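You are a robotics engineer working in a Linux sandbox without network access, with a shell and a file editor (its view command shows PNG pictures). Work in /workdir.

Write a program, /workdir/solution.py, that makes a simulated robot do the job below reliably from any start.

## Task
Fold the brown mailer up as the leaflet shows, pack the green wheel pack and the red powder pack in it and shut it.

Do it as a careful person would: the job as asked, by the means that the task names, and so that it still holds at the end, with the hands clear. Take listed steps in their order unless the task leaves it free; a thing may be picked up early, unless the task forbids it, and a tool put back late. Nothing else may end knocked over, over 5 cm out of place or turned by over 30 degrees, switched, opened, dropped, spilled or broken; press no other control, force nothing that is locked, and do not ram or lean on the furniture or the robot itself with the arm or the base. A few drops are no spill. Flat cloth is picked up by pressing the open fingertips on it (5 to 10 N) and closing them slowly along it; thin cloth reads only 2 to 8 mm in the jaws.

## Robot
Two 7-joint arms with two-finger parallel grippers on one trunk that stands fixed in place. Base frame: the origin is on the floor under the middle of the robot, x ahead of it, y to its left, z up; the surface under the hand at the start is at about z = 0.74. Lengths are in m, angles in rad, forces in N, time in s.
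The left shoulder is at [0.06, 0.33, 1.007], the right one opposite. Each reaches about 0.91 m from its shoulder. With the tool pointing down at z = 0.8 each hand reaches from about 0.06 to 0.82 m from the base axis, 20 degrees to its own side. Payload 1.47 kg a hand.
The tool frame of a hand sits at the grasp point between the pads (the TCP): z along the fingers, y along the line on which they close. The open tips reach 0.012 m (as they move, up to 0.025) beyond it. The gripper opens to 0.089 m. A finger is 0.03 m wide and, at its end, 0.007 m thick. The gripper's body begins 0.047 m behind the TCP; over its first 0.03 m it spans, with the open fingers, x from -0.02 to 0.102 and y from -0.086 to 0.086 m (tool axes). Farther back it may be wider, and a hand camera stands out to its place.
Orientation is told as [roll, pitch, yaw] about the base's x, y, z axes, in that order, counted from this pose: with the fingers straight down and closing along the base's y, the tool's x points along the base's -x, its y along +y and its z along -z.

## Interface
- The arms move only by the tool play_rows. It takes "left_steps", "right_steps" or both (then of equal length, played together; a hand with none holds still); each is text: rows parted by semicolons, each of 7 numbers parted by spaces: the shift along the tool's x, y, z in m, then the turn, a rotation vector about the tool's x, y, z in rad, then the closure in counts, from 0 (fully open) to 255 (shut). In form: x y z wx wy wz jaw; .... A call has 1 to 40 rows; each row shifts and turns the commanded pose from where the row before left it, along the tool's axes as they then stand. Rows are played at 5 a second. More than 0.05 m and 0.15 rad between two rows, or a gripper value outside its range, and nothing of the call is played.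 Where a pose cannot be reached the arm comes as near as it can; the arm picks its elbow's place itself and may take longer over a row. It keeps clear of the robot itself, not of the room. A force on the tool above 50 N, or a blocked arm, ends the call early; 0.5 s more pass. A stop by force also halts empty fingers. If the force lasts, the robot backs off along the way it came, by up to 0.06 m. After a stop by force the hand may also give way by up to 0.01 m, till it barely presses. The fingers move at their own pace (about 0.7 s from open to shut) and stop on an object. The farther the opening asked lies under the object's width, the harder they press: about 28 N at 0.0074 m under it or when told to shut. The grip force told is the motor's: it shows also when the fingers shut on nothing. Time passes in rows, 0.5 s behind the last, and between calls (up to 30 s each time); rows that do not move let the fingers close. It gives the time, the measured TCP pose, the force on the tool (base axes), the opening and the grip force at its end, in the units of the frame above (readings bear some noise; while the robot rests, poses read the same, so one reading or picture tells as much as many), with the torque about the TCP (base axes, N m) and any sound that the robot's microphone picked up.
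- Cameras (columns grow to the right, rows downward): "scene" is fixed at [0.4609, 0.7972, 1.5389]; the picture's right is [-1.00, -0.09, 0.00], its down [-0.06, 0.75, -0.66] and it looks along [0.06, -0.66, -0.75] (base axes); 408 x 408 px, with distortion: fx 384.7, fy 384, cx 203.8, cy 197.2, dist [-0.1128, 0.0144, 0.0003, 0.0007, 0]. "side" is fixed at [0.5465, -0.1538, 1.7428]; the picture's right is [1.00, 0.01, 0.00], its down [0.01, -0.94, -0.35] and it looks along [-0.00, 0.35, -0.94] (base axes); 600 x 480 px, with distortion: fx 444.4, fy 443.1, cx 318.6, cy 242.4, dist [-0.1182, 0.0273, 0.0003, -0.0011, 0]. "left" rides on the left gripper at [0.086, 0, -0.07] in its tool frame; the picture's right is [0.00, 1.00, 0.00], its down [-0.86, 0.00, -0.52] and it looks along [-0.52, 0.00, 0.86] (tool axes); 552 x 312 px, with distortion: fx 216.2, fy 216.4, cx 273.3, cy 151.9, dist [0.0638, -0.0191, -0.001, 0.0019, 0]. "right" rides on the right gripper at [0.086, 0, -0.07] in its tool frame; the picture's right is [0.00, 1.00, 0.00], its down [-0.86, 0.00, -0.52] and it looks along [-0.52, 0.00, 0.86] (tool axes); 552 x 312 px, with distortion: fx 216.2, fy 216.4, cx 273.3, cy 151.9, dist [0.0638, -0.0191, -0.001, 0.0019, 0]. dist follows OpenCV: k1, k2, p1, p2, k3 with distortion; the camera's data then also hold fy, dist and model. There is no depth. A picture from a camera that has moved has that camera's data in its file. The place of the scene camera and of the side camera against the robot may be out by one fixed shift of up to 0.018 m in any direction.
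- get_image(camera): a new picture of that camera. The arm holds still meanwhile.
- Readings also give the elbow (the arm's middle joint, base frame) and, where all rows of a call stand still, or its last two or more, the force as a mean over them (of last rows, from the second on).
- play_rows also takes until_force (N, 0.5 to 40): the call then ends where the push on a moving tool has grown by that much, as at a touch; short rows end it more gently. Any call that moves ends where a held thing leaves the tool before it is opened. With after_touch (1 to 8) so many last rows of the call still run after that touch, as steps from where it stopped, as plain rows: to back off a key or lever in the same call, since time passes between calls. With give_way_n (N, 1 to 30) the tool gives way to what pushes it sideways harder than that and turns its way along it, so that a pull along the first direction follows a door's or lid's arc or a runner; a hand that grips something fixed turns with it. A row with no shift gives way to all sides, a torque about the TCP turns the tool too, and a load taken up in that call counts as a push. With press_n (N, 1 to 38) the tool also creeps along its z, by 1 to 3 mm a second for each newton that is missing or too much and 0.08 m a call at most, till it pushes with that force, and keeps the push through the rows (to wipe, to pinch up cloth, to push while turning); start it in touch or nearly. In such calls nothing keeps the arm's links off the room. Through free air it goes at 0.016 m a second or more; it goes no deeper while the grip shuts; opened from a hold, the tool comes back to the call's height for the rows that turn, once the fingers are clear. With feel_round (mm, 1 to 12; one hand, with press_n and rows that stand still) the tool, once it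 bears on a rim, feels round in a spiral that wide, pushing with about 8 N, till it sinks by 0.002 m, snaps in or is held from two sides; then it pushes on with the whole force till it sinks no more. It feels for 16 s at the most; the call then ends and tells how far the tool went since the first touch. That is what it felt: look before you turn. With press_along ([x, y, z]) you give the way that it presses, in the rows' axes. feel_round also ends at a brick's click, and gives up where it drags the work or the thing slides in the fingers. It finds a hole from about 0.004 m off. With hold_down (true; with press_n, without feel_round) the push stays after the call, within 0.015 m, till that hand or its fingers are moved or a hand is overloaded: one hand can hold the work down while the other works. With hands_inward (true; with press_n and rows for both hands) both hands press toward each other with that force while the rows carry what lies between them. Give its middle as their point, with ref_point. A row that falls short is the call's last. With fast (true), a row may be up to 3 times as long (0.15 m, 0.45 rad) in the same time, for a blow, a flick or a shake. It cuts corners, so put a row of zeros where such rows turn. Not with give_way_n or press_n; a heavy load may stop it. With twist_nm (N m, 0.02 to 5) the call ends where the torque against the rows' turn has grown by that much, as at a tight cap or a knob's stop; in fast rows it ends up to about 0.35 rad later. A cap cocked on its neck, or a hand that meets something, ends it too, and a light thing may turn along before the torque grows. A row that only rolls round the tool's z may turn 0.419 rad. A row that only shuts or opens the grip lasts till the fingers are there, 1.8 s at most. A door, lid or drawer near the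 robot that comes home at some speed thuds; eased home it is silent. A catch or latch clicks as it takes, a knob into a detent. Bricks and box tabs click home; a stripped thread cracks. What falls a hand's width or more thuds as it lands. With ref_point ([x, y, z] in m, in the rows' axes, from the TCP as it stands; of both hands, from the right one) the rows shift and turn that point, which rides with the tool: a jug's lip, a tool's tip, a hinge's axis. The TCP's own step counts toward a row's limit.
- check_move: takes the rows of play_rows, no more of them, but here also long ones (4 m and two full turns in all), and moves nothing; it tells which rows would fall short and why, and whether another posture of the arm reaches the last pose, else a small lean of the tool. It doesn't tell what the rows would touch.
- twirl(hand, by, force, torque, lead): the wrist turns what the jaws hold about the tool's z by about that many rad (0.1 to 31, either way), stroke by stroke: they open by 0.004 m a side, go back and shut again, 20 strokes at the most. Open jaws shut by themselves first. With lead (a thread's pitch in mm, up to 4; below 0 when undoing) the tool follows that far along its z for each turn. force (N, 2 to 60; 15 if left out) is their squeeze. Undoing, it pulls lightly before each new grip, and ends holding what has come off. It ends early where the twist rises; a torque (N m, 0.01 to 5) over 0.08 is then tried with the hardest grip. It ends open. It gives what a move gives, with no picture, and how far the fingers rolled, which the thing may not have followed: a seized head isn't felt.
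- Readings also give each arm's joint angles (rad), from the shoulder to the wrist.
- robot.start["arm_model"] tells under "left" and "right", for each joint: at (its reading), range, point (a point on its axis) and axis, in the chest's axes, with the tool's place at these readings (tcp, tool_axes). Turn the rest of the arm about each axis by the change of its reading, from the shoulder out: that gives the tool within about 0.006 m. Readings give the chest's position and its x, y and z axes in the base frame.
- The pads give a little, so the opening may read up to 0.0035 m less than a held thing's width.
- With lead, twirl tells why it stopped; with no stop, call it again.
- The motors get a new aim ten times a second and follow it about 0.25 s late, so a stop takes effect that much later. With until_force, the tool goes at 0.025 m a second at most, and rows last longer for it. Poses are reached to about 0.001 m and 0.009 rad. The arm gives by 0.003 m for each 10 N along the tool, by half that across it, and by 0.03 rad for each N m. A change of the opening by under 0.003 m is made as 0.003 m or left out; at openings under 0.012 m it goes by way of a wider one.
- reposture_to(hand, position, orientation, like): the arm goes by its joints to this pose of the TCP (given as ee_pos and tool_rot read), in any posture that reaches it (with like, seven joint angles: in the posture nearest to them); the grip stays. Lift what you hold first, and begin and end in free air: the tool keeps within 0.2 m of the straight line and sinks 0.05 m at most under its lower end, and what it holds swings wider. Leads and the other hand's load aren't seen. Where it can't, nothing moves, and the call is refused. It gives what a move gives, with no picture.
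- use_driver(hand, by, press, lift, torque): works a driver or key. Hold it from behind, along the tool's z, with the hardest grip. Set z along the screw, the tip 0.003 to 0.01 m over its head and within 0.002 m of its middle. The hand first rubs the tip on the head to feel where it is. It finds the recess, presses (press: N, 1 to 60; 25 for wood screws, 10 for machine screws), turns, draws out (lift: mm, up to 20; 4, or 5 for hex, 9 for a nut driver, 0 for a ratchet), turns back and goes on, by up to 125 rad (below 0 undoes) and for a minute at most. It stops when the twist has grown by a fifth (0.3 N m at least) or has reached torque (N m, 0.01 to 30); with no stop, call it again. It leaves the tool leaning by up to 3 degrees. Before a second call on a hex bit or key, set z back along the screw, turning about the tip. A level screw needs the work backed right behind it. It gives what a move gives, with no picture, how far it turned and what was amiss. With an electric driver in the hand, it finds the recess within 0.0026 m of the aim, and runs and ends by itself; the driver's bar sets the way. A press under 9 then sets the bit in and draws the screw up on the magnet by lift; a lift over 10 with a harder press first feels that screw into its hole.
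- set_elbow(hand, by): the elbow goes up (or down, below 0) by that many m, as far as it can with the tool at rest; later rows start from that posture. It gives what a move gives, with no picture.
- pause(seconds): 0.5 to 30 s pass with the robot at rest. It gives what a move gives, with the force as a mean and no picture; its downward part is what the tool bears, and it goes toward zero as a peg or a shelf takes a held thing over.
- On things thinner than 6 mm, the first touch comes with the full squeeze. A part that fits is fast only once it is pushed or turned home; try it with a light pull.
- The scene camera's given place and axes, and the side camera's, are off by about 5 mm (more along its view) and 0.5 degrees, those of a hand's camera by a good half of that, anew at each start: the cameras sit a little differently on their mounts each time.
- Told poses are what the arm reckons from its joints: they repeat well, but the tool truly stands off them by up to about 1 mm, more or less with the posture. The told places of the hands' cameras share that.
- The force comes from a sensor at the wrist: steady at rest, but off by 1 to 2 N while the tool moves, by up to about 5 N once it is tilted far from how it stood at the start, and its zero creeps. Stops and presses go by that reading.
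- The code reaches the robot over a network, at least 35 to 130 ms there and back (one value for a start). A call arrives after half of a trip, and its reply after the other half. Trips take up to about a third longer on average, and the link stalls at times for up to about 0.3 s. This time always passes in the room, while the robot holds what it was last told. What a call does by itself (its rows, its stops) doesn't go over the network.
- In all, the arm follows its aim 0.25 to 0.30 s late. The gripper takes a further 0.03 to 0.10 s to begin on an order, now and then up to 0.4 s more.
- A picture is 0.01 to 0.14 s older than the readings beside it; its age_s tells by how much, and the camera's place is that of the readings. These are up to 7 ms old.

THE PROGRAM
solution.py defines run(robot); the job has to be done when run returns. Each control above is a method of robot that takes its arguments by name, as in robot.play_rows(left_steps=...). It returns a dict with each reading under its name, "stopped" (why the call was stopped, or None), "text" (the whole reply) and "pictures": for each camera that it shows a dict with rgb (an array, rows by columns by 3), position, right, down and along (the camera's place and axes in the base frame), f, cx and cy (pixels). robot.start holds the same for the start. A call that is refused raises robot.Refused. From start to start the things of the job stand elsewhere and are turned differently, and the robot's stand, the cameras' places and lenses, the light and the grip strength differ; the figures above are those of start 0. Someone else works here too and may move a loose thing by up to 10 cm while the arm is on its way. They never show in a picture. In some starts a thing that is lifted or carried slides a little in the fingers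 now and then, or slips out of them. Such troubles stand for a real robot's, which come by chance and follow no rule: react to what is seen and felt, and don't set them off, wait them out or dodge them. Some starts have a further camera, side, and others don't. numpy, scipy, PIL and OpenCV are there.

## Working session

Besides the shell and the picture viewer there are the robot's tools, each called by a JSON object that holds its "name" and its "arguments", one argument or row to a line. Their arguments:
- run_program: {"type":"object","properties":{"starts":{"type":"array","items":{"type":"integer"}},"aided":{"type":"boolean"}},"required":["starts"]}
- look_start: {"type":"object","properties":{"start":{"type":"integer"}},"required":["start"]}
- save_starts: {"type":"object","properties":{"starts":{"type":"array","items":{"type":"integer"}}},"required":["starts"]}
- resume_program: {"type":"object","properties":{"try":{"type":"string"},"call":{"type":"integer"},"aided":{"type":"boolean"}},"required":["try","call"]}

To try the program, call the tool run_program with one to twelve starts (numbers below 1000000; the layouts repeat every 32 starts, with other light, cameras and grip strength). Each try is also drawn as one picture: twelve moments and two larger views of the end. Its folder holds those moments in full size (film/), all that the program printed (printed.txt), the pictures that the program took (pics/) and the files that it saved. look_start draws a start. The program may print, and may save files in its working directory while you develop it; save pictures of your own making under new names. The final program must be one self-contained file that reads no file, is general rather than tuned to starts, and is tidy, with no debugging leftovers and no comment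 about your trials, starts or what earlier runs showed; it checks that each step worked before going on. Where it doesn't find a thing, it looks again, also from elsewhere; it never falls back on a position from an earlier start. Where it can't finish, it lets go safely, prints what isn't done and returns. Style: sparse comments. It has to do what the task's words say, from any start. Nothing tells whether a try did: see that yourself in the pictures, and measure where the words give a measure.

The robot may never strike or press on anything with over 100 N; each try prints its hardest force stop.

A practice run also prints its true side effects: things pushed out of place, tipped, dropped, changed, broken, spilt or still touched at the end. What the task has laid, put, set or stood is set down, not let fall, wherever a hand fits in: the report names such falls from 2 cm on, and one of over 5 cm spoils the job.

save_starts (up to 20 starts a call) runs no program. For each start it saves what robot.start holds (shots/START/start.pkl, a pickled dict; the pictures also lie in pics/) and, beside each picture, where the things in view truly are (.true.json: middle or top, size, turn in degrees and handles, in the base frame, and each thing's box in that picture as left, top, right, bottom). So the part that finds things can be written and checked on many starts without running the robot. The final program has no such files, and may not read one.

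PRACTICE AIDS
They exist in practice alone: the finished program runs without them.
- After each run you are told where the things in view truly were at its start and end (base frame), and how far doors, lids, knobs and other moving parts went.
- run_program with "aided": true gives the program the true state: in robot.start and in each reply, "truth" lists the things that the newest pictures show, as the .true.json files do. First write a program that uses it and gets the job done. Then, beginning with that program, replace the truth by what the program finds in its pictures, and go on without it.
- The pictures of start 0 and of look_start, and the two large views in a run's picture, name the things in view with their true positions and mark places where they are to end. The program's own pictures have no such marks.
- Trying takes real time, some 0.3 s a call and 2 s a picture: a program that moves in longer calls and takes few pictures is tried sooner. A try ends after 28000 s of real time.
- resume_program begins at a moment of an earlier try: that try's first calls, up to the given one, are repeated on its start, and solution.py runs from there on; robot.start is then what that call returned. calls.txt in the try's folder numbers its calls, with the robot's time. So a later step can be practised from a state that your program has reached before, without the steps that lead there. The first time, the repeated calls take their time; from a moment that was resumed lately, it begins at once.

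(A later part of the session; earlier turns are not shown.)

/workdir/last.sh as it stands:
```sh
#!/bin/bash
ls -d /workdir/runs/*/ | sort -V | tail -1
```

```bash
cd /workdir; sed -n '/T trouble/,$p' $(./last.sh)log.txt | sed -E 's/ E-[0-9]+ J[0-9]+//; s/ [lr][fb]e[0-9\/]+//g' | cut -c1-190 | head -40
```

```text
T trouble the right outer stands at 51 degrees
   . c204 t488 n1 l[129.6 -20.6 190.7] F[ 0.1  0.7 -0.7] r[130.5 -19.4 189.8] F[ 0.4 -0.  -0.1] | e(-1.7 -1.3 0.1) B78 ro50 rt36 ri50
 L2 c206 t488 lr ag0.84/239 at(487 1 -87) e(-2.0 -1.4 0.1) | F80 B77/78 ro51/50 rt44/36 ri63/50
 L3 c208 t488 lr ag0.84/234 at(487 1 -87) e(-2.0 -1.4 0.1) | F80 B77/78 rt44/36 ri63/50
   . c209 t490 n1 l[270.5 -20.4 169.5] F[-0.2  0.4 -0.6] r[130.7 -19.3 189.9] F[ 0.3 -0.2  0. ] | e(-1.9 -1.4 0.1) F78 B78 ro50 rt36 ri50
   . c211 t498 n3 l[80.7  1.9 14.6] F[-0.4  0.5 -0.7] w29.9 r[130.6 -19.3 189.9] F[ 0.3 -0.3 -0.1] | e(-2.0 -1.3 0.2) F78 B78 rt36 ri50
   . c212 t500 n4 l[80.9  1.9 15.9] F[-0.6  0.4 -0.6] w3.3 r[130.6 -19.3 189.9] F[ 0.3 -0.2 -0.3] | e(0.7 -1.6 -0.2) F78 B78 rt36 ri50
   . c213 t502 n10 l[78.9  3.1 14.6] F[ 1.2 -3.6 12.3] w3.3 r[130.7 -19.6 190. ] F[ 0.4 -0.1 -0.2] | e(-0.1 -3.2 -0.1) F77 B80 rt36 ri50
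 L4 c214 t502 r ag0.77/94 at(489 3 -86) e(-2.0 -0.6 0.2) | F78/77 B78/80 rt44/36 ri63/50
   . c215 t504 n2 l[78.4  2.9  5.4] F[-0.2 -2.3 11.7] w3.3 r[132.4 -22.8 190. ] F[ 0.2 -0.1 -0.1] | e(-2.0 -4.8 -0.3) F82 B90 ri50
 L5 c216 t504 r ag0.47/59 at(493 3 -86) e(-2.2 -0.4 0.2) | F82/82 B78/90 ri63/50
   . c217 t506 n2 l[77.3  2.   5.3] F[ 2.2 -8.1 21.5] w3.3 r[132.4 -28.4 190.2] F[ 0.3 -0.1  0. ] | e(-3.2 -3.2 0.2) F82 B91 ri50
 L6 c218 t506 r ag0.42/49 at(496 3 -86) e(-2.5 -1.0 0.4) | F83/82 B78/91 ri63/50
   . c219 t508 n2 l[77.4  2.   5. ] F[  5.4 -12.3  32.7] w3.3 r[131.4 -31.8 190.2] F[ 0.2 -0.1 -0.2] | e(-3.1 -3.0 0.4) F82 B91 ri50
 L7 c220 t508 r ag0.13/16 at(496 3 -86) e(-3.1 -3.0 0.4) | F83/82 B78/91 ri63/50
  File "solution.py", line 1609, in <lambda>
    Job.plan = lambda job: (plan(job) + [None] * 3)[:index] + [("experiment", lambda: step(job), None)]
                                                                                      ~~~~^^^^^
  File "solution.py", line 1607, in step
    body(job)
    ~~~~^^^^^
  File "solution.py", line 1628, in body
    job.review([("right", "outer"), "front", "back"]); job.roll_right_wall()
                                                       ~~~~~~~~~~~~~~~~~~~^^
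  File "solution.py", line 1222, in roll_right_wall
    self.hold_ears(self.left)
    ~~~~~~~~~~~~~~^^^^^^^^^^^
  File "solution.py", line 1166, in hold_ears
    self.look()
    ~~~~~~~~~^^
  File "solution.py", line 1556, in look2
    try: return look(*hands, **k)
                ~~~~^^^^^^^^^^^^^

== END c221 t508 FAIL 8 experiment: the mailer is not seen | e(-3.3 -3.0 0.5) F82 B91 ri50 g[-387.9  125.6   10. ] y-51 r[312.1  73.    9. ] y30
```

```bash
cd /workdir && wc -l src/*.py && cat src/f_job.py
```

```text
   92 src/a_base.py
  161 src/b_arms.py
   70 src/c_model.py
  219 src/d_vision.py
  151 src/dbg.py
  200 src/e_paths.py
  710 src/f_job.py
   11 src/g_run.py
 1614 total


# ---------------------------------------------------------------- the job

WORK = Place(480, 0, -90)
CLOSING = Place(570, 0, -90)
SHOULDERS = {"left": vec(60, 330), "right": vec(60, -330)}
NOOKS = [((130, -55.3), (-130, 55.3)), ((-130, -55.3), (130, 55.3)), ((-130, -55.3), (72, 215)), ((130, -55.3), (-72, 215))]
PLACE_KEYS = ("x", "y", "yaw")


def elbow_room(points):
    """By how much both hands could be farther out, and nearer to the other arm, over these points of the table."""
    left, right = (np.linspace(SHOULDERS[h], points[h][:2], 20) for h in HANDS)
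    return min(700 - norm(left[-1] - left[0]), 700 - norm(right[-1] - right[0]),
               np.linalg.norm(left[:, None] - right, axis=2).min() - 200)


def plan_stroke(start, goal):
    """A nook of the blank's outline for each hand, the axis along which they turn it, and the share of the way."""
    options, turn = [], wrap(goal.yaw - start.yaw)
    for pair in NOOKS + [pair[::-1] for pair in NOOKS]:
        nooks, axis = dict(zip(HANDS, np.array(pair))), int(turn * np.prod(pair[0]) < 0)
        span = abs(nooks["left"] - nooks["right"])
        leverage = min(1, span[1 - axis] / span[axis])
        for share in (1, 0.8, 0.6, 0.4, 0.2):
            room = min(elbow_room({h: start.toward(goal, s).p(*(n + 12 * np.sign(n)), 0) for h, n in nooks.items()})
                       for s in np.linspace(0, share, 6))
            if room > 0 and abs(turn) * share < (85 if leverage > 0.5 else 12):
                options.append((share + room / 1000 + leverage / 3, nooks, np.eye(3)[axis], share))
    if not options:
        raise Trouble("the blank lies out of reach")
    return max(options, key=lambda option: option[0])[1:]


def in_the_way(points, pose):
    """Whether a hand that comes down to this pose would meet any of the points that stand off the table."""
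    x, y, z = ((points[points[:, 2] > TABLE + 8] - pose.p) @ pose.R).T
    return np.any((abs(y) < pose.gap / 2 + ramp(-z, [-25, 20, 45], [16, 24, 52])) & (z < reach(pose.gap) + 8)
                  & (x > ramp(-z, [55, 65], [-28, -80])) & (x < ramp(-z, [40, 50], [28, 114])))


class Hand:
    """One hand, moved by poses in the mailer's frame as the right hand sees it."""

    def __init__(self, job, name):
        self.job, self.arms, self.name, self.holding = job, job.arms, name, None
        self.mirror, self.flip = np.diag([SIDE[name], 1., 1.]), np.diag([1., SIDE[name], 1.])

    def direction(self, v):
        return self.job.box.R @ self.mirror @ v

    def world(self, pose):
        return Pose(self.job.box.o + self.direction(pose.p), self.direction(pose.R) @ self.flip, pose.gap)

    def pose(self):
        now, box = self.arms.pose(self.name), self.job.box
        return Pose(self.mirror @ box.local(now.p), self.mirror @ box.R.T @ now.R @ self.flip, self.arms.aim[self.name].gap)

    def opening(self):
        return self.arms.pose(self.name).gap

    def move(self, *poses, **options):
        return self.arms.move(self.name, *map(self.world, poses), **options)

    def push(self, poses, force, direction):
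        self.move(*poses, **self.arms.pushing(self.name, force, self.direction(direction)))

    def shift(self, *by):
        self.arms.shift(self.name, self.direction(vec(*by)))

    def swing(self, pose, **posture):
        self.arms.swing(self.name, self.world(pose), **posture)

    def turn_to(self, pose):
        """From rest, turns the camera to the front, clear of the lid."""
        self.move(tip(ASIDE, REST.R))
        self.swing(pose, wrists=(-2.5,))

    def touch(self, depth, force=2.5):
        return self.arms.touch(self.name, depth, force)

    def find_table(self, offset):
        """From 5 mm above, the height at which that point of the tips meets the table, if it lies under them."""
        return tip_of(self.pose(), offset)[2] if self.touch(8) else 0.7

    def rest(self):
        """Goes up and to where its camera overlooks the mailer."""
        self.holding = None
        now = self.pose()
        if norm(now.p - REST.p) < 15 and now.R[:, 0] @ REST.R[:, 0] > 0.99:
            return
        raised = shifted(now, UP * max(0, 170 - tip_of(now)[2]))
        if abs(self.arms.wrist(self.name) - 1.5) < 1.6 and norm(rotvec(now.R.T @ REST.R)) < 2:
            self.move(raised, REST)
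        else:
            self.move(raised, tip(ASIDE, now.R))
            self.swing(tip(ASIDE, REST.R))
            self.move(REST)

    def let_go(self):
        """Frees the fingers from what they grip, and lifts them."""
        if self.opening() > self.arms.aim[self.name].gap + 2:
            if self.holding == "pack":
                self.touch(200, 4)
            self.arms.grip(self.name, min(OPEN, self.opening() + 16))
        self.holding = None
        self.shift(0, 0, max(0, 170 - tip_of(self.pose())[2]))

    def hold(self, hold):
        if self.holding is hold:
            return
        self.rest()
        x, y, z = hold.point
        self.swing(tip((x / 2 + 45, y, 150), hold.R))
        self.move(*(tip((x, y, height), hold.R, hold.gap) for height in (max(100, z + 30), z + 11)))
        self.arms.hold_down(self.name, hold.force)
        self.holding = hold


class Job:
    def __init__(self, robot):
        self.robot, self.arms = robot, Arms(robot)
        self.left, self.right = self.hands = [Hand(self, name) for name in HANDS]
        self.state, self.colours, self.packs = defaultdict(float), {}, {}

    @property
    def box(self):
        return Place(*(self.state[k] for k in PLACE_KEYS))

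    def other(self, hand):
        return self.left if hand is self.right else self.right

    # Looking

    def view(self, name):
        picture = self.robot.get_image(camera=name)["pictures"][name]
        hidden = [part for h in HANDS for part in arm_solids(self.arms.pose(h), self.arms.elbow(h))]
        view = View(picture, name, hidden, self.colours.get(name))
        self.colours[name] = view.table_colour
        return view

    def refined(self, views, state, changed):
        state = state.copy()
        for name, angles in changed.items():
            state[name] = scan(views, state, name, angles)
        folds = {name: 10 if name in changed else 3 for name in PANELS if state[name] > 5 or name in changed}
        return fit(views, state, {"x": 10, "y": 10, "yaw": 4, **folds})

    def look(self, *hands, changed=None):
        """Brings the mailer's place and folds up to date. changed gives the angles that a fold may now have."""
        hands, changed = hands or [hand for hand in self.hands if not hand.holding], changed or {}
        views = [self.view(hand.name) for hand in hands]
        state = self.refined(views, self.state, changed)
        share, count = agreement(views, state)
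        if share < 0.6 or count < 30:
            places = search(views, self.state, vec(*(self.state[k] for k in PLACE_KEYS)), 130, 45)
            state = max([state] + [self.refined(views, s, changed) for s in places], key=lambda s: agreement(views, s)[1])
            share, count = agreement(views, state)
        if share < 0.4 or count < 20:
            raise Trouble("the mailer is not seen")
        before, self.state = self.box, state
        if norm(self.box.o - before.o) > 20 and any(hand.holding not in (None, "pack") for hand in self.hands):
            raise Trouble("the mailer has moved")
        return views

    def check(self, name, low, high=200):
        if not low <= self.state[name] <= high:
            raise Trouble(f"the {name if isinstance(name, str) else ' '.join(name)} stands at {self.state[name]:.0f} degrees")

    def review(self, folds):
        """Finds out how the mailer and these folds stand, from other places if need be."""
        for hand in self.hands:
            hand.rest()
        for by in ((0, 0, 0), (30, -90, 60), (70, 50, 90)):
            self.arms.play({hand.name: [hand.world(shifted(REST, by))] for hand in self.hands})
            try:
                return self.look(changed={name: range(0, 111, 5) for name in folds})
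            except Trouble:
                continue
        raise Trouble("the mailer is not seen")

    def overlook(self, middle, camera, height):
        """Poses for both hands beside a point of the table."""
        return {h: tip(middle + (0, -140 * s, height), facing((cs(camera), s * sn(camera), 0))) for h, s in SIDE.items()}

    def survey(self):
        """Finds the blank, and from several sides of it how the cameras sit on the hands."""
        middle, self.state = vec(540, 40, TABLE), defaultdict(float)
        for name in sorted(HANDS, key=lambda h: self.arms.pose(h).p[1] * SIDE[h]):
            self.arms.swing(name, self.overlook(middle, -135, 230)[name])
        for offset in (0, 150, -150):
            self.arms.play({h: [pose] for h, pose in self.overlook(middle + offset * Y, -135, 230).items()})
            views = [self.view(h) for h in HANDS]
            found = [fit(views, s, dict(x=30, y=30, yaw=15)) for s in search(views, self.state, vec(560, 50, 0), 280, 180)]
            self.state = max(found, key=lambda s: coverage(views, s))
            if coverage(views, self.state) > 0.8 * sum((view.evidence > 0).sum() for view in views) > 4000:
                break
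        else:
            raise Trouble("the blank is not seen")
        middle = np.clip(self.box.p(0, 50, 0), (480, -100, 0), (590, 150, TABLE))
        for camera, height in ((-90, 170), (-35, 170), (30, 200)):
            self.arms.play({h: [pose] for h, pose in self.overlook(middle, camera, height).items()})
            views += [self.view(h) for h in HANDS]
        mounts = {(h, i): 3 if i < 3 else 0.35 for h in HANDS for i in range(6)}
        self.state = fit(views, self.state, {"x": 30, "y": 30, "yaw": 10, **mounts}, (16, 10, 6, 4, 3, 3, 2, 2))
        for name in HANDS:
            self.packs[name] = self.best_pack(views, name)
        if agreement(views, self.state)[0] < 0.7:
            raise Trouble("the pictures of the blank do not agree")

    def best_pack(self, views, name):
        return max((find_pack(v, self.state, PACKS[name]) for v in views if v.hand == name), key=lambda f: f[1])[0]

    # Setting out

    def locate_pack(self, name):
        """Looks for the hand's pack from above: where it was last, then all over its side of the table."""
        spots = [(x, -SIDE[name] * y) for y in (310, 130) for x in (500, 670)]
        for x, y in ([self.packs[name].o[:2]] if self.packs.get(name) else []) + spots:
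            height = 250 if abs(y - self.box.o[1]) < 260 else 180
            self.arms.swing(name, tip((np.clip(x - 50, 380, 620), y, TABLE + height), facing(-X)))
            self.packs[name] = find_pack(self.view(name), self.state, PACKS[name])[0]
            if self.packs[name]:
                return
        raise Trouble(f"the {PACKS[name].name} is not seen")

    def room(self, point, places):
        """How far a point of the table is from the blank, wherever of these places it lies."""
        rim = rim_points(defaultdict(float))[::4] * (1, 1, 0)
        return min(np.linalg.norm(rim - place.local(point) * (1, 1, 0), axis=1).min() for place in places)

    def clear_table(self):
        """Moves the packs out of the blank's way."""
        way = [self.box.toward(WORK, s) for s in np.linspace(0, 1, 16)]
        for name, hand in zip(HANDS, self.hands):
            if not self.packs[name]:
                self.locate_pack(name)
            spot = self.packs[name].o
            if self.room(spot, way[1:]) < 62 or self.room(spot, [WORK]) < 85:
                spots = [vec(x, -SIDE[name] * y, TABLE) for x in range(470, 700, 20) for y in range(240, 460, 20)]
                self.take_pack(hand)
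                self.park_pack(hand, min(spots, key=lambda p: norm(p - spot) + 20 * max(0, 95 - self.room(p, way))))

    def place_blank(self):
        """Cages the blank between two fingertips and slides it to where both hands can work on it."""
        for _ in range(10):
            self.look_over()
            self.clear_table()
            start = self.box
            if norm(start.o - WORK.o) < 8 and abs(wrap(start.yaw - WORK.yaw)) < 3:
                return
            nooks, axis, share = plan_stroke(start, WORK)
            halfway = start.toward(WORK, share / 2)

            def seat(name, place, clear, z):
                """The fingers push with a narrow side, since the broad ones ride up on the card."""
                point = nooks[name] + np.sign(nooks[name]) * (6 + 9 * axis[:2] + clear)
                ahead = halfway.v(*axis)[:2] @ (halfway.p(*nooks[name], 0)[:2] - SHOULDERS[name])
                return tip(place.p(*point, z), place.R @ facing(axis if ahead > 0 else -axis))

            for name in sorted(HANDS, key=lambda h: (seat(h, start, 0, 0).p - self.arms.aim[h].p)[1] * SIDE[h]):
                self.arms.swing(name, seat(name, start, 6, 120))
            self.look()
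            if norm(self.box.o - start.o) > 10:
                continue
            start, level = self.box, {}
            self.arms.play({h: [seat(h, start, 6, 60), seat(h, start, 6, 6)] for h in HANDS})
            for name in HANDS:
                felt = self.arms.touch(name, 9)
                level[name] = min(1.2, tip_of(self.arms.aim[name])[2] - TABLE) if felt else 1.5
            self.arms.play({h: [seat(h, start.toward(WORK, s), 1, level[h]) for s in np.linspace(0, share, 25)] for h in HANDS})
            end = start.toward(WORK, share)
            self.arms.play({h: [seat(h, end, 6, level[h] + 1), seat(h, end, 6, 150)] for h in HANDS})
            self.state.update(x=end.o[0], y=end.o[1], yaw=end.yaw)
        raise Trouble("the blank does not come to its place")

    def look_over(self):
        middle = np.clip(self.box.p(0, 30, 0), (480, -100, 0), (590, 150, TABLE))
        poses = self.overlook(middle, -90, 190)
        for name in sorted(HANDS, key=lambda h: (poses[h].p - self.arms.aim[h].p)[1] * SIDE[h]):
            self.arms.swing(name, poses[name])
        views = self.look()
        for name in HANDS:
            self.packs[name] = self.best_pack(views, name) or self.packs[name]

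    def set_out(self):
        self.survey()
        self.place_blank()

    # Folding the tray

    def pry(self, hand, outward, edge, length, top, force):
        """Lifts a panel's edge off the table and gets the pad under it."""
        corner = (-14, 25, 0)
        if edge[2] > 20:
            return hand.move(*(pad(outward, edge + 12 * outward + z * UP, 30, up=9) for z in (60, 0)))
        hand.move(*(pad(outward, edge + 5 * outward + z * UP, 6, 0, 5, 14) for z in (60, 5)))
        edge = edge + outward / 2 + (hand.find_table(corner) - 0.7) * UP
        hand.push([pad(outward, edge, 6, 0, 5, 14)] * 5, 0.8 * force, -outward)
        way = pry_path(outward, tip_of(hand.pose(), corner), length, top)
< truncated lines 312-410 >
...name: range(0, 91, 5)})
        self.check(name, 30)

    def hold_ears(self, hand):
        """Pinches the ends of both ears and pushes them down, which stands the long walls upright."""
        front, back = self.state["front"], self.state["back"]
        top, lean = 8 + (87 - (front + back) / 2) / 1.13, np.clip(9 + 2.7 * (front - back), 7, 21)
        hand.turn_to(shifted(ears_pose(150, lean, 0), 140 * X))
        hand.move(shifted(ears_pose(110, lean, 30), 70 * X), ears_pose(90, lean, 30), ears_pose(top, lean, 30))
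        hand.move(*[ears_pose(top, lean, 0)] * 4)
        hand.holding = "ears"
        if not 1 < hand.opening() < 5:
            raise Trouble("the ears are not gripped")
        hand.move(*(ears_pose(top + share * (6 - top), lean + share * (9 - lean), 0) for share in steps(0.1, 0.1, 1)))
        self.state.update(front=83, back=83)
        self.look(changed={"front": [83], "back": [83]})
        z, lean = 6, 9
        for _ in range(3):
            front, back = self.state["front"], self.state["back"]
            if min(front, back) > 84.5 or front > 87:
                break
            more = np.clip(2.5 * (back - front), 0, 18 - lean)
            z, lean = z - max(0, min(87 - (front + back) / 2, 88.5 - front) - more / 4) / 1.13, lean + more
            hand.move(*[ears_pose(z, lean, 0)] * 2)
            self.look()
        # Past upright, the front wall gets under the side wall's top. A lighter push keeps it from creeping there.
        hand.shift(0, 0, max(0, tip_of(hand.pose())[2] - 1.5 - z))
        self.check("front", 78, 90.5)

    def release_ears(self, hand):
        hand.move(*[ears_pose(9, 9, 24)] * 3, ears_pose(90, 9, 24))
        hand.rest()

    def roll_wall(self, hand):
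        """Rolls the inner wall over the ears, squeezes it against the outer one and wrings it down."""
        if self.state[hand.name, "inner"] < 30:
            hand.turn_to(lead(225, 150, 8, 66, -22))
            hand.move(lead(225, 56, 8, 66, -22), *map(upright_pose, steps(30, 4, 90)), *map(roll_pose, steps(5, 5, 95)))
        else:
            outer = min(55, self.state[hand.name, "outer"])
            start = curled_pose(outer, 9)
            hand.turn_to(shifted(start, -110 * start.R[:, 2]))
            hand.move(*[shifted(start, -110 * start.R[:, 2])] * 3, start, *map(curled_pose, steps(outer, 5, 90)))
        hand.move(*map(roll_pose, steps(100, 5, 180)), *[lead(78, 14, 3, 4)] * 3)
        self.state.update({(hand.name, "outer"): 90, (hand.name, "top"): 80, (hand.name, "inner"): 100})
        if hand.opening() < 14:
            hand.move(*(lead(78, 8, out, 4) for out in (0, 0, -3, -3, -6, -6, -9, -9, -4)), *[lead(78, 11, 0, 4)] * 2)
        thickness = hand.opening()
        hand.move(*[lead(62, 14, 0, 36)] * 3, lead(62, 80, 0, 36), *[lead(80, 80, 0, 0)] * 2, lead(80, 73, 0, 0))
        if thickness < 14:
            hand.touch(14, 18)
        hand.rest()

    def look_at_side(self, hand):
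        """A side wall that has not latched springs back with its inner wall curled."""
        outer, top, inner = ((hand.name, part) for part in ("outer", "top", "inner"))
        self.look(changed={outer: range(0, 91, 10)})
        if self.state[outer] < 80 and self.state[inner] > 30:
            self.state.update({top: 44, inner: 63})
            self.look(changed={outer: range(0, 91, 5)})
        self.check(outer, 80)

    def latch_wall(self, hand, clicks):
        """Presses on the side wall until so many tabs have been heard to click into the floor."""
        for hold in (None, HOLD_WALL, HOLD_WALL._replace(point=(84, -30, 65), force=24),
                     HOLD_WALL._replace(point=(87, 12, 65), force=28)):
            if hold:
                hand.hold(hold)
            for each in self.hands:
                each.rest()
            self.look_at_side(hand)
            if self.arms.clicks >= clicks:
                return
        raise Trouble(f"the {hand.name} wall's tabs have not clicked")

    def roll_right_wall(self):
        if self.state["right", "outer"] < 80:
            for hand in self.hands:
                hand.rest()
            self.look(changed={"front": [77], "back": [75]})
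            self.hold_ears(self.left)
            self.roll_wall(self.right)
            self.release_ears(self.left)
        self.latch_wall(self.right, 2)

    def roll_left_wall(self):
        if self.state["left", "outer"] < 80:
            self.right.hold(HOLD_WALL)
            self.roll_wall(self.left)
        self.latch_wall(self.left, 4)

    # Packing

    def grasp_pose(self, name, yaw, z, gap):
        toward = vec(cs(yaw), sn(yaw), 0)
        R = rot(np.cross(UP, toward), PACK_LEAN) @ facing(toward)
        return tip(self.packs[name].o + z * UP, R, PACKS[name].width)._replace(gap=gap)

    def grasp_yaw(self, name):
        """Of the two ways to take a pack across, the one in reach that keeps the hand clear of mailer and wall."""
        def room(yaw):
            pose = self.grasp_pose(name, yaw, 7, 0)
            camera = pose.p + pose.R @ (104, 0, -60)
            return (min(120, np.linalg.norm(rim - camera, axis=1).min(), camera[1] + 560)
                    - 20 * self.arms.chains[name].posture(shifted(pose, 110 * UP))[1] - 10 * cs(yaw))

        rim = rim_points(self.state)
        yaws = [yaw for yaw in self.packs[name].yaw + vec(0, 180)
                if not any(in_the_way(rim, self.grasp_pose(name, yaw, z, 80)) for z in (7, 60, 120))]
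        return max(yaws, key=room) if yaws else None

    def take_pack(self, hand):
        name, pack = hand.name, PACKS[hand.name]
        for _ in range(5):
            self.locate_pack(name)
            expected, yaw = self.packs[name], self.grasp_yaw(name)
            if yaw is None:
                hand.rest()
                away = self.box.local(expected.o) * (1, 1, 0)
                self.slide_tray(self.other(hand), Place(*(self.box.o - self.box.R @ away * 65 / norm(away))[:2], self.box.yaw))
                continue
            self.arms.swing(name, self.grasp_pose(name, yaw, 165 if self.state["back"] > 45 else 130, 80))
            self.arms.move(name, self.grasp_pose(name, yaw, 55, 80))
            seen = find_pack(self.view(name), self.state, pack)[0]
            self.packs[name] = seen or expected
            if seen and norm(seen.o - expected.o) < 15 and abs(wrap(seen.yaw - expected.yaw)) < 15:
                yaw += wrap(seen.yaw - expected.yaw)
                self.arms.move(name, self.grasp_pose(name, yaw, 35, 80))
                if not self.arms.move(name, self.grasp_pose(name, yaw, 7, 80), until_force=8):
                    self.arms.grip(name, 0)
                    if abs(hand.opening() - pack.width) < 4:
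                        hand.holding = "pack"
                        return
                    self.arms.grip(name, 80)
            hand.shift(0, 0, 120)
        raise Trouble(f"the {pack.name} cannot be gripped")

    def check_held(self, hand):
        if abs(hand.opening() - PACKS[hand.name].width) > 4:
            raise Trouble(f"the {PACKS[hand.name].name} slipped")

    def set_down(self, hand):
        """Lowers the held pack the last way and lets go of it."""
        self.check_held(hand)
        hand.touch(16)
        self.arms.grip(hand.name, PACKS[hand.name].width + 10)
        hand.holding = None

    def park_pack(self, hand, spot):
        name, start = hand.name, self.arms.aim[hand.name]
        self.arms.move(name, shifted(start, 15 * UP), shifted(start, spot - self.packs[name].o + 15 * UP), step=20)
        self.packs[name] = Place(*spot[:2], self.packs[name].yaw)
        hand.shift(0, 0, -5)
        self.set_down(hand)
        hand.shift(0, 0, 130)

    def is_packed(self, hand):
        """Whether the other hand's camera, from between its open fingers, sees this hand's pack in the tray."""
        other = self.other(hand)
        other.move(*[REST._replace(gap=OPEN)] * 4)
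        seen = find_pack(self.look(other)[0], self.state, PACKS[hand.name])[0]
        other.move(*[REST] * 4)
        return seen and np.all(abs(self.box.local(seen.o)[:2]) < (62, 32))

    def put_pack(self, hand):
        pack, aside = PACKS[hand.name], put_pose(PACKS[hand.name], 100, 0, 260)
        self.take_pack(hand)
        hand.shift(0, 0, 30)
        hand.shift(max(0, 280 - hand.pose().p[0]), 0, 50)
        self.check_held(hand)
        hand.swing(aside, wrists=(-2.5,))
        self.look(self.other(hand))
        self.check_held(hand)
        hand.move(put_pose(pack, 105, 0))
        self.check_held(hand)
        if hand.move(put_pose(pack, 60, 0), put_pose(pack, 26, 0), until_force=6) and tip_of(hand.pose())[2] > 50:
            hand.move(put_pose(pack, 105, 0), aside, tip((300, -15, 100), tool(180, 0, PACK_LEAN)))
            raise Trouble(f"the {pack.name} met the tray's rim")
        self.set_down(hand)
        hand.move(*(put_pose(pack, z, pack.width + 10) for z in (30, 60, 100)))
        hand.rest()
        if not self.is_packed(hand):
            raise Trouble(f"the {pack.name} is not seen in the tray")

    def pack(self, hand):
        if not self.is_packed(hand):
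            self.put_pack(hand)

    # Closing

    def pinch(self, hand):
        """Holds the tray by its front wall."""
        above = pinch_pose(100, 24, -85)
        hand.move(shifted(above, (110, 0, 40)), above, pinch_pose(85, 24), pinch_pose(48, 24), *[pinch_pose(48, 0)] * 4)
        hand.holding = "front"
        if not 1 < hand.opening() < 6:
            raise Trouble("the front wall is not gripped")

    def unpinch(self, hand):
        above = pinch_pose(100, 20, -85)
        hand.move(*[pinch_pose(48, 20)] * 3, pinch_pose(85, 20), above, shifted(above, (130, 0, 20)))
        hand.rest()

    def fold_wing(self, hand):
        holder, start, name = self.other(hand), wing_pose(0, 14), (hand.name, "wing")
        self.look()
        self.pinch(holder)
        self.look()
        hand.move(shifted(start, (90, -50, 50)), shifted(start, (60, 0, 30)), start, *map(wing_pose, steps(0, 6, 156)))
        self.arms.wait(10)
        hand.move(*map(wing_pose, steps(146, -12, 74)))
        hand.shift(60, 0, 10)
        hand.shift(10, -90, 10)
        hand.rest()
        self.state[name] = 92
        self.look(changed={name: range(0, 111, 10)})
        self.check(name, 60)
        self.unpinch(holder)

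    def slide_tray(self, hand, goal):
        self.look()
        self.pinch(hand)
        self.look()
        start, way = self.box, []
        for share in np.linspace(0, 1, 10):
            place = start.toward(goal, share)
            self.state.update(x=place.o[0], y=place.o[1], yaw=place.yaw)
            way.append(hand.world(pinch_pose(48, 0)))
        self.arms.move(hand.name, *way)
        self.unpinch(hand)
        self.look()
        if norm(self.box.o - goal.o) > 20:
            raise Trouble("the tray did not come along")

    def gently(self, hand, poses):
        if hand.move(*poses, until_force=12):
            raise Trouble("the lid met something")

    def fold_tuck(self):
        """Lays the lid down, bends the tuck over the front wall and drives it on by its edge."""
        hand = self.left
        self.right.hold(HOLD_TRAY)
        self.look()
        lid = [heel(on_tuck(a, 3, ramp(a, [0, 40], [54, 40])) + (30, 0)) for a in steps(96, -4, 5)]
        hand.move(*(shifted(lid[0], by) for by in ((190, -120, 0), (150, 10, 10), (0, 10, 10))))
        self.gently(hand, lid)
        self.gently(hand, [heel((-91, 66)), heel((-93, 21))])
        self.gently(hand, map(tuck_edge_pose, steps(44, 4, 64, 2, 110, 4, 114, 3, 132)))
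        self.arms.wait(8)
        self.gently(hand, [heel(point, 5) for point in ((-50, 78), (-75, 85), (-100, 95), (-105, 165))])
        hand.rest()
        self.state.update(lid=46, tuck=73)
        self.look(changed={"lid": range(0, 91, 5), "tuck": range(0, 111, 5)})
        self.check("tuck", 55)

    def shut_lid(self):
        """Squeezes the tuck toward the lid, lowers it behind the front wall and presses the lid home."""
        hand, start = self.left, squeeze_pose(38, 58)
        self.right.hold(HOLD_TRAY)
        hand.move(shifted(start, 55 * UP))
        if self.state["lid"] < 68:
            self.gently(hand, [start] + [squeeze_pose(38, fold) for fold in steps(62, 4, 122) for _ in range(2)])
            self.gently(hand, [squeeze_pose(ajar, 122) for ajar in steps(36, -2, 24)])
            self.gently(hand, [squeeze_pose(24, fold) for fold in steps(112, -10, 82) for _ in range(2)])
        hand.move(*map(shut_pose, steps(24, -2, -2)), until_force=12)
        for hand in self.hands:
            hand.rest()
        self.state.update(lid=91, tuck=88)
        self.look(changed={"lid": range(0, 96, 5)})
        self.check("lid", 85)

    # The whole

    def plan(self):
        """The steps, each with the folds that it changes."""
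        left, right = self.hands
        return [("set the blank out", self.set_out, None),
                ("raise the front wall", self.raise_front, ["front"]),
                ("raise the back wall", self.raise_back, ["back", "lid"]),
                *((f"fold the {hand.name} {wall} ear", partial(self.fold_ear, hand, wall), [])
                  for hand in self.hands for wall in ("back", "front")),
                ("raise the right side", partial(self.raise_flap, right, HOLD_FLOOR), [("right", "outer")]),
                ("roll the right side", self.roll_right_wall, [("right", "outer"), "front", "back"]),
                ("raise the left side", partial(self.raise_flap, left, HOLD_WALL), [("left", "outer")]),
                ("roll the left side", self.roll_left_wall, [("left", "outer")]),
                *((f"pack the {PACKS[hand.name].name}", partial(self.pack, hand), []) for hand in (right, left)),
                ("slide the tray back", partial(self.slide_tray, right, CLOSING), []),
                *((f"fold the {hand.name} wing", partial(self.fold_wing, hand), [(hand.name, "wing")]) for hand in (right, left)),
                ("fold the tuck", self.fold_tuck, ["lid", "tuck"]),
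                ("shut the lid", self.shut_lid, ["lid", "tuck"])]

    def let_go(self):
        """Lifts the working hand first, then the one that holds the mailer."""
        for hand in sorted(self.hands, key=lambda hand: hand.holding is not None):
            with suppress(Trouble, self.robot.Refused):
                hand.let_go()
                if self.state["front"] > 10:
                    hand.rest()

    def do(self, name, step, folds):
        """Carries out a step. If it fails, lets go, looks how things stand and tries again."""
        for attempt in range(4):
            try:
                if attempt and folds is not None:
                    self.review(folds)
                step()
                return True
            except (Trouble, self.robot.Refused) as trouble:
                print(f"Could not {name}: {trouble}.")
                self.let_go()
        return False
```

```bash
cd /workdir && sed -n 305,415p src/f_job.py; cat src/g_run.py
```

```text
    def raise_front(self):
        hand = self.right
        self.left.hold(HOLD_MIDDLE)
        hand.rest()
        self.look()
        hand.swing(pad(-Y, (40, -125, 110), 6))
        self.pry(hand, -Y, 28 * X + on_panel(54, -Y, max(0, self.state["front"] - 2), 62.7), 66, 28, 5.5)
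        self.look(hand, changed={"front": range(0, 71, 3)})
        self.check("front", 14)
        hand.move(*map(front_pose, steps(30, 3, 60, 6, 126, 3, 135)))
        self.arms.wait(20)
        hand.move(*map(front_pose, steps(130, -10, 70)), pad(-Y, (58, -88, 100), 15))
        hand.rest()
        self.state["front"] = 77
        self.look(changed={"front": range(0, 111, 5)})
        self.check("front", 68)

    def lift_back(self):
        """Lifts the lid by its wing's far edge until the back wall stays well off the table."""
        hand, R = self.right, wing_tool(10)
        self.left.hold(HOLD_MIDDLE)
        hand.rest()
        self.look()
        hand.swing(tip((130, 180, 120), R))
        hand.move(*(tip((79.7, 218, z), R, 0, WING_CORNER) for z in (60, 5)))

        def push(poses, angle):
            hand.push(poses, 4, -WING_NORMAL * cs(angle) - UP * sn(angle))

        level = hand.find_table(WING_CORNER)
        push([tip((78, 213, level - 1), R, 0, WING_CORNER)] * 6, 0)
        edge = vec(*tip_of(hand.pose(), WING_CORNER)[:2], level)
        push([wing_edge_pose(edge, a, a, wing_tool(10, ramp(a, [3, 8], [0, 15]), ramp(a, [1, 8], [0, 32])), 0, 1)
              for a in steps(0.5, 0.75, 8)], 6)
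        push([wing_edge_pose(edge, 8, 8, wing_tool(yaw, 15, 32), 0, 1.3) for yaw in (7, 4, 1, -2, -4)], 10)
        hand.move(*(back_pose(edge, a, ramp(a, [8, 25], [8, 17])) for a in steps(9, 1, 20, 2, 44, 4, 48, 3, 66)))
        hand.move(*(back_pose(edge, a, 10, 8, -3) for a in steps(66, -6, 18)))
        self.left.rest()
        self.state["back"] = 30
        self.look(self.left, changed={"back": range(0, 61, 3), "lid": range(-8, 21, 4)})
        self.check("back", 15)

    def raise_back(self):
        hand = self.right
        if self.state["back"] < 12:
            self.lift_back()
        else:
            below = back_pose(WING_EDGE, min(18, self.state["back"] - 5), 0, 8, -3)
            hand.swing(tip((190, 130, 150), below.R))
            hand.move(tip((190, 230, 100), below.R), shifted(below, (40, 30, 0)), below)
        self.left.hold(HOLD_FLAP)
        hand.move(*(back_pose(WING_EDGE, a, 14, 8, 0) for a in steps(18, 3, 60, 4, 128)))
        self.arms.wait(20)
        hand.move(*(back_pose(WING_EDGE, a, 10, 8, 0) for a in steps(128, -8, 56)))
        hand.move(*(tip((190, y, 150), hand.pose().R) for y in (130, -60)))
        hand.rest()
        self.state["back"] = 77
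        self.look(changed={"back": range(0, 111, 5), "lid": range(-8, 21, 4)})
        self.check("back", 66)

    def fold_ear(self, hand, wall):
        name, end = (hand.name, wall + " ear"), 1 if wall == "back" else -1
        hand.rest()
        self.other(hand).hold(HOLD_FLOOR)
        self.look()
        fold = np.clip(self.state[wall], 72, 88)
        start = ear_pose(end, fold, 0, 14)
        # With the elbow turned in, the wrist stays bent, and the elbow does not wander toward the wall.
        hand.swing(shifted(start, (60, 0, 110)), twist=-1.3 if wall == "back" else 0)
        hand.move(shifted(start, (60, 0, 60)), start, *(ear_pose(end, fold, a) for a in steps(0, 6, 144)))
        self.arms.wait(10)
        hand.move(*(ear_pose(end, fold, a) for a in steps(134, -12, 74)))
        if wall == "back":
            hand.move(shifted(start, (45, -10, 40)), shifted(start, (60, 0, 110)))
            hand.swing(REST)
        else:
            hand.shift(50, 0, 60)
        hand.rest()
        self.state[name] = 85
        self.look(changed={name: range(0, 101, 10)})
        self.check(name, 35)
        self.state[name] = 85

    def raise_flap(self, hand, hold):
        name = hand.name, "outer"
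        hand.rest()
        self.other(hand).hold(hold)
        self.look()
        hand.swing(pad(X, (225, 0, 130), 6))
        self.pry(hand, X, on_panel(83.3, X, max(0, self.state[name] - 1), 131) - 14 * Y, 125, 30, 4)
        hand.move(*map(flap_pose, steps(15, 2, 45, 3, 93)))
        hand.move(pad(X, (130, 0, 105), 30), pad(X, (200, 0, 110), 20), pad(X, (250, 0, 150), 10))
        hand.rest()
        self.state[name] = 50
        self.look(changed={name: range(0, 91, 5)})
        self.check(name, 30)

    def hold_ears(self, hand):
        """Pinches the ends of both ears and pushes them down, which stands the long walls upright."""
        front, back = self.state["front"], self.state["back"]
        top, lean = 8 + (87 - (front + back) / 2) / 1.13, np.clip(9 + 2.7 * (front - back), 7, 21)
        hand.turn_to(shifted(ears_pose(150, lean, 0), 140 * X))
        hand.move(shifted(ears_pose(110, lean, 30), 70 * X), ears_pose(90, lean, 30), ears_pose(top, lean, 30))
        hand.move(*[ears_pose(top, lean, 0)] * 4)
        hand.holding = "ears"
        if not 1 < hand.opening() < 5:
            raise Trouble("the ears are not gripped")
        hand.move(*(ears_pose(top + share * (6 - top), lean + share * (9 - lean), 0) for share in steps(0.1, 0.1, 1)))
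        self.state.update(front=83, back=83)
        self.look(changed={"front": [83], "back": [83]})


def run(robot):
    job = Job(robot)
    plan = job.plan()
    while plan and job.do(*plan[0]):
        plan.pop(0)
    if plan:
        print("Not done: " + ", ".join(name for name, _, _ in plan) + ".")
    else:
        print("The mailer is folded, packed and shut.")
```

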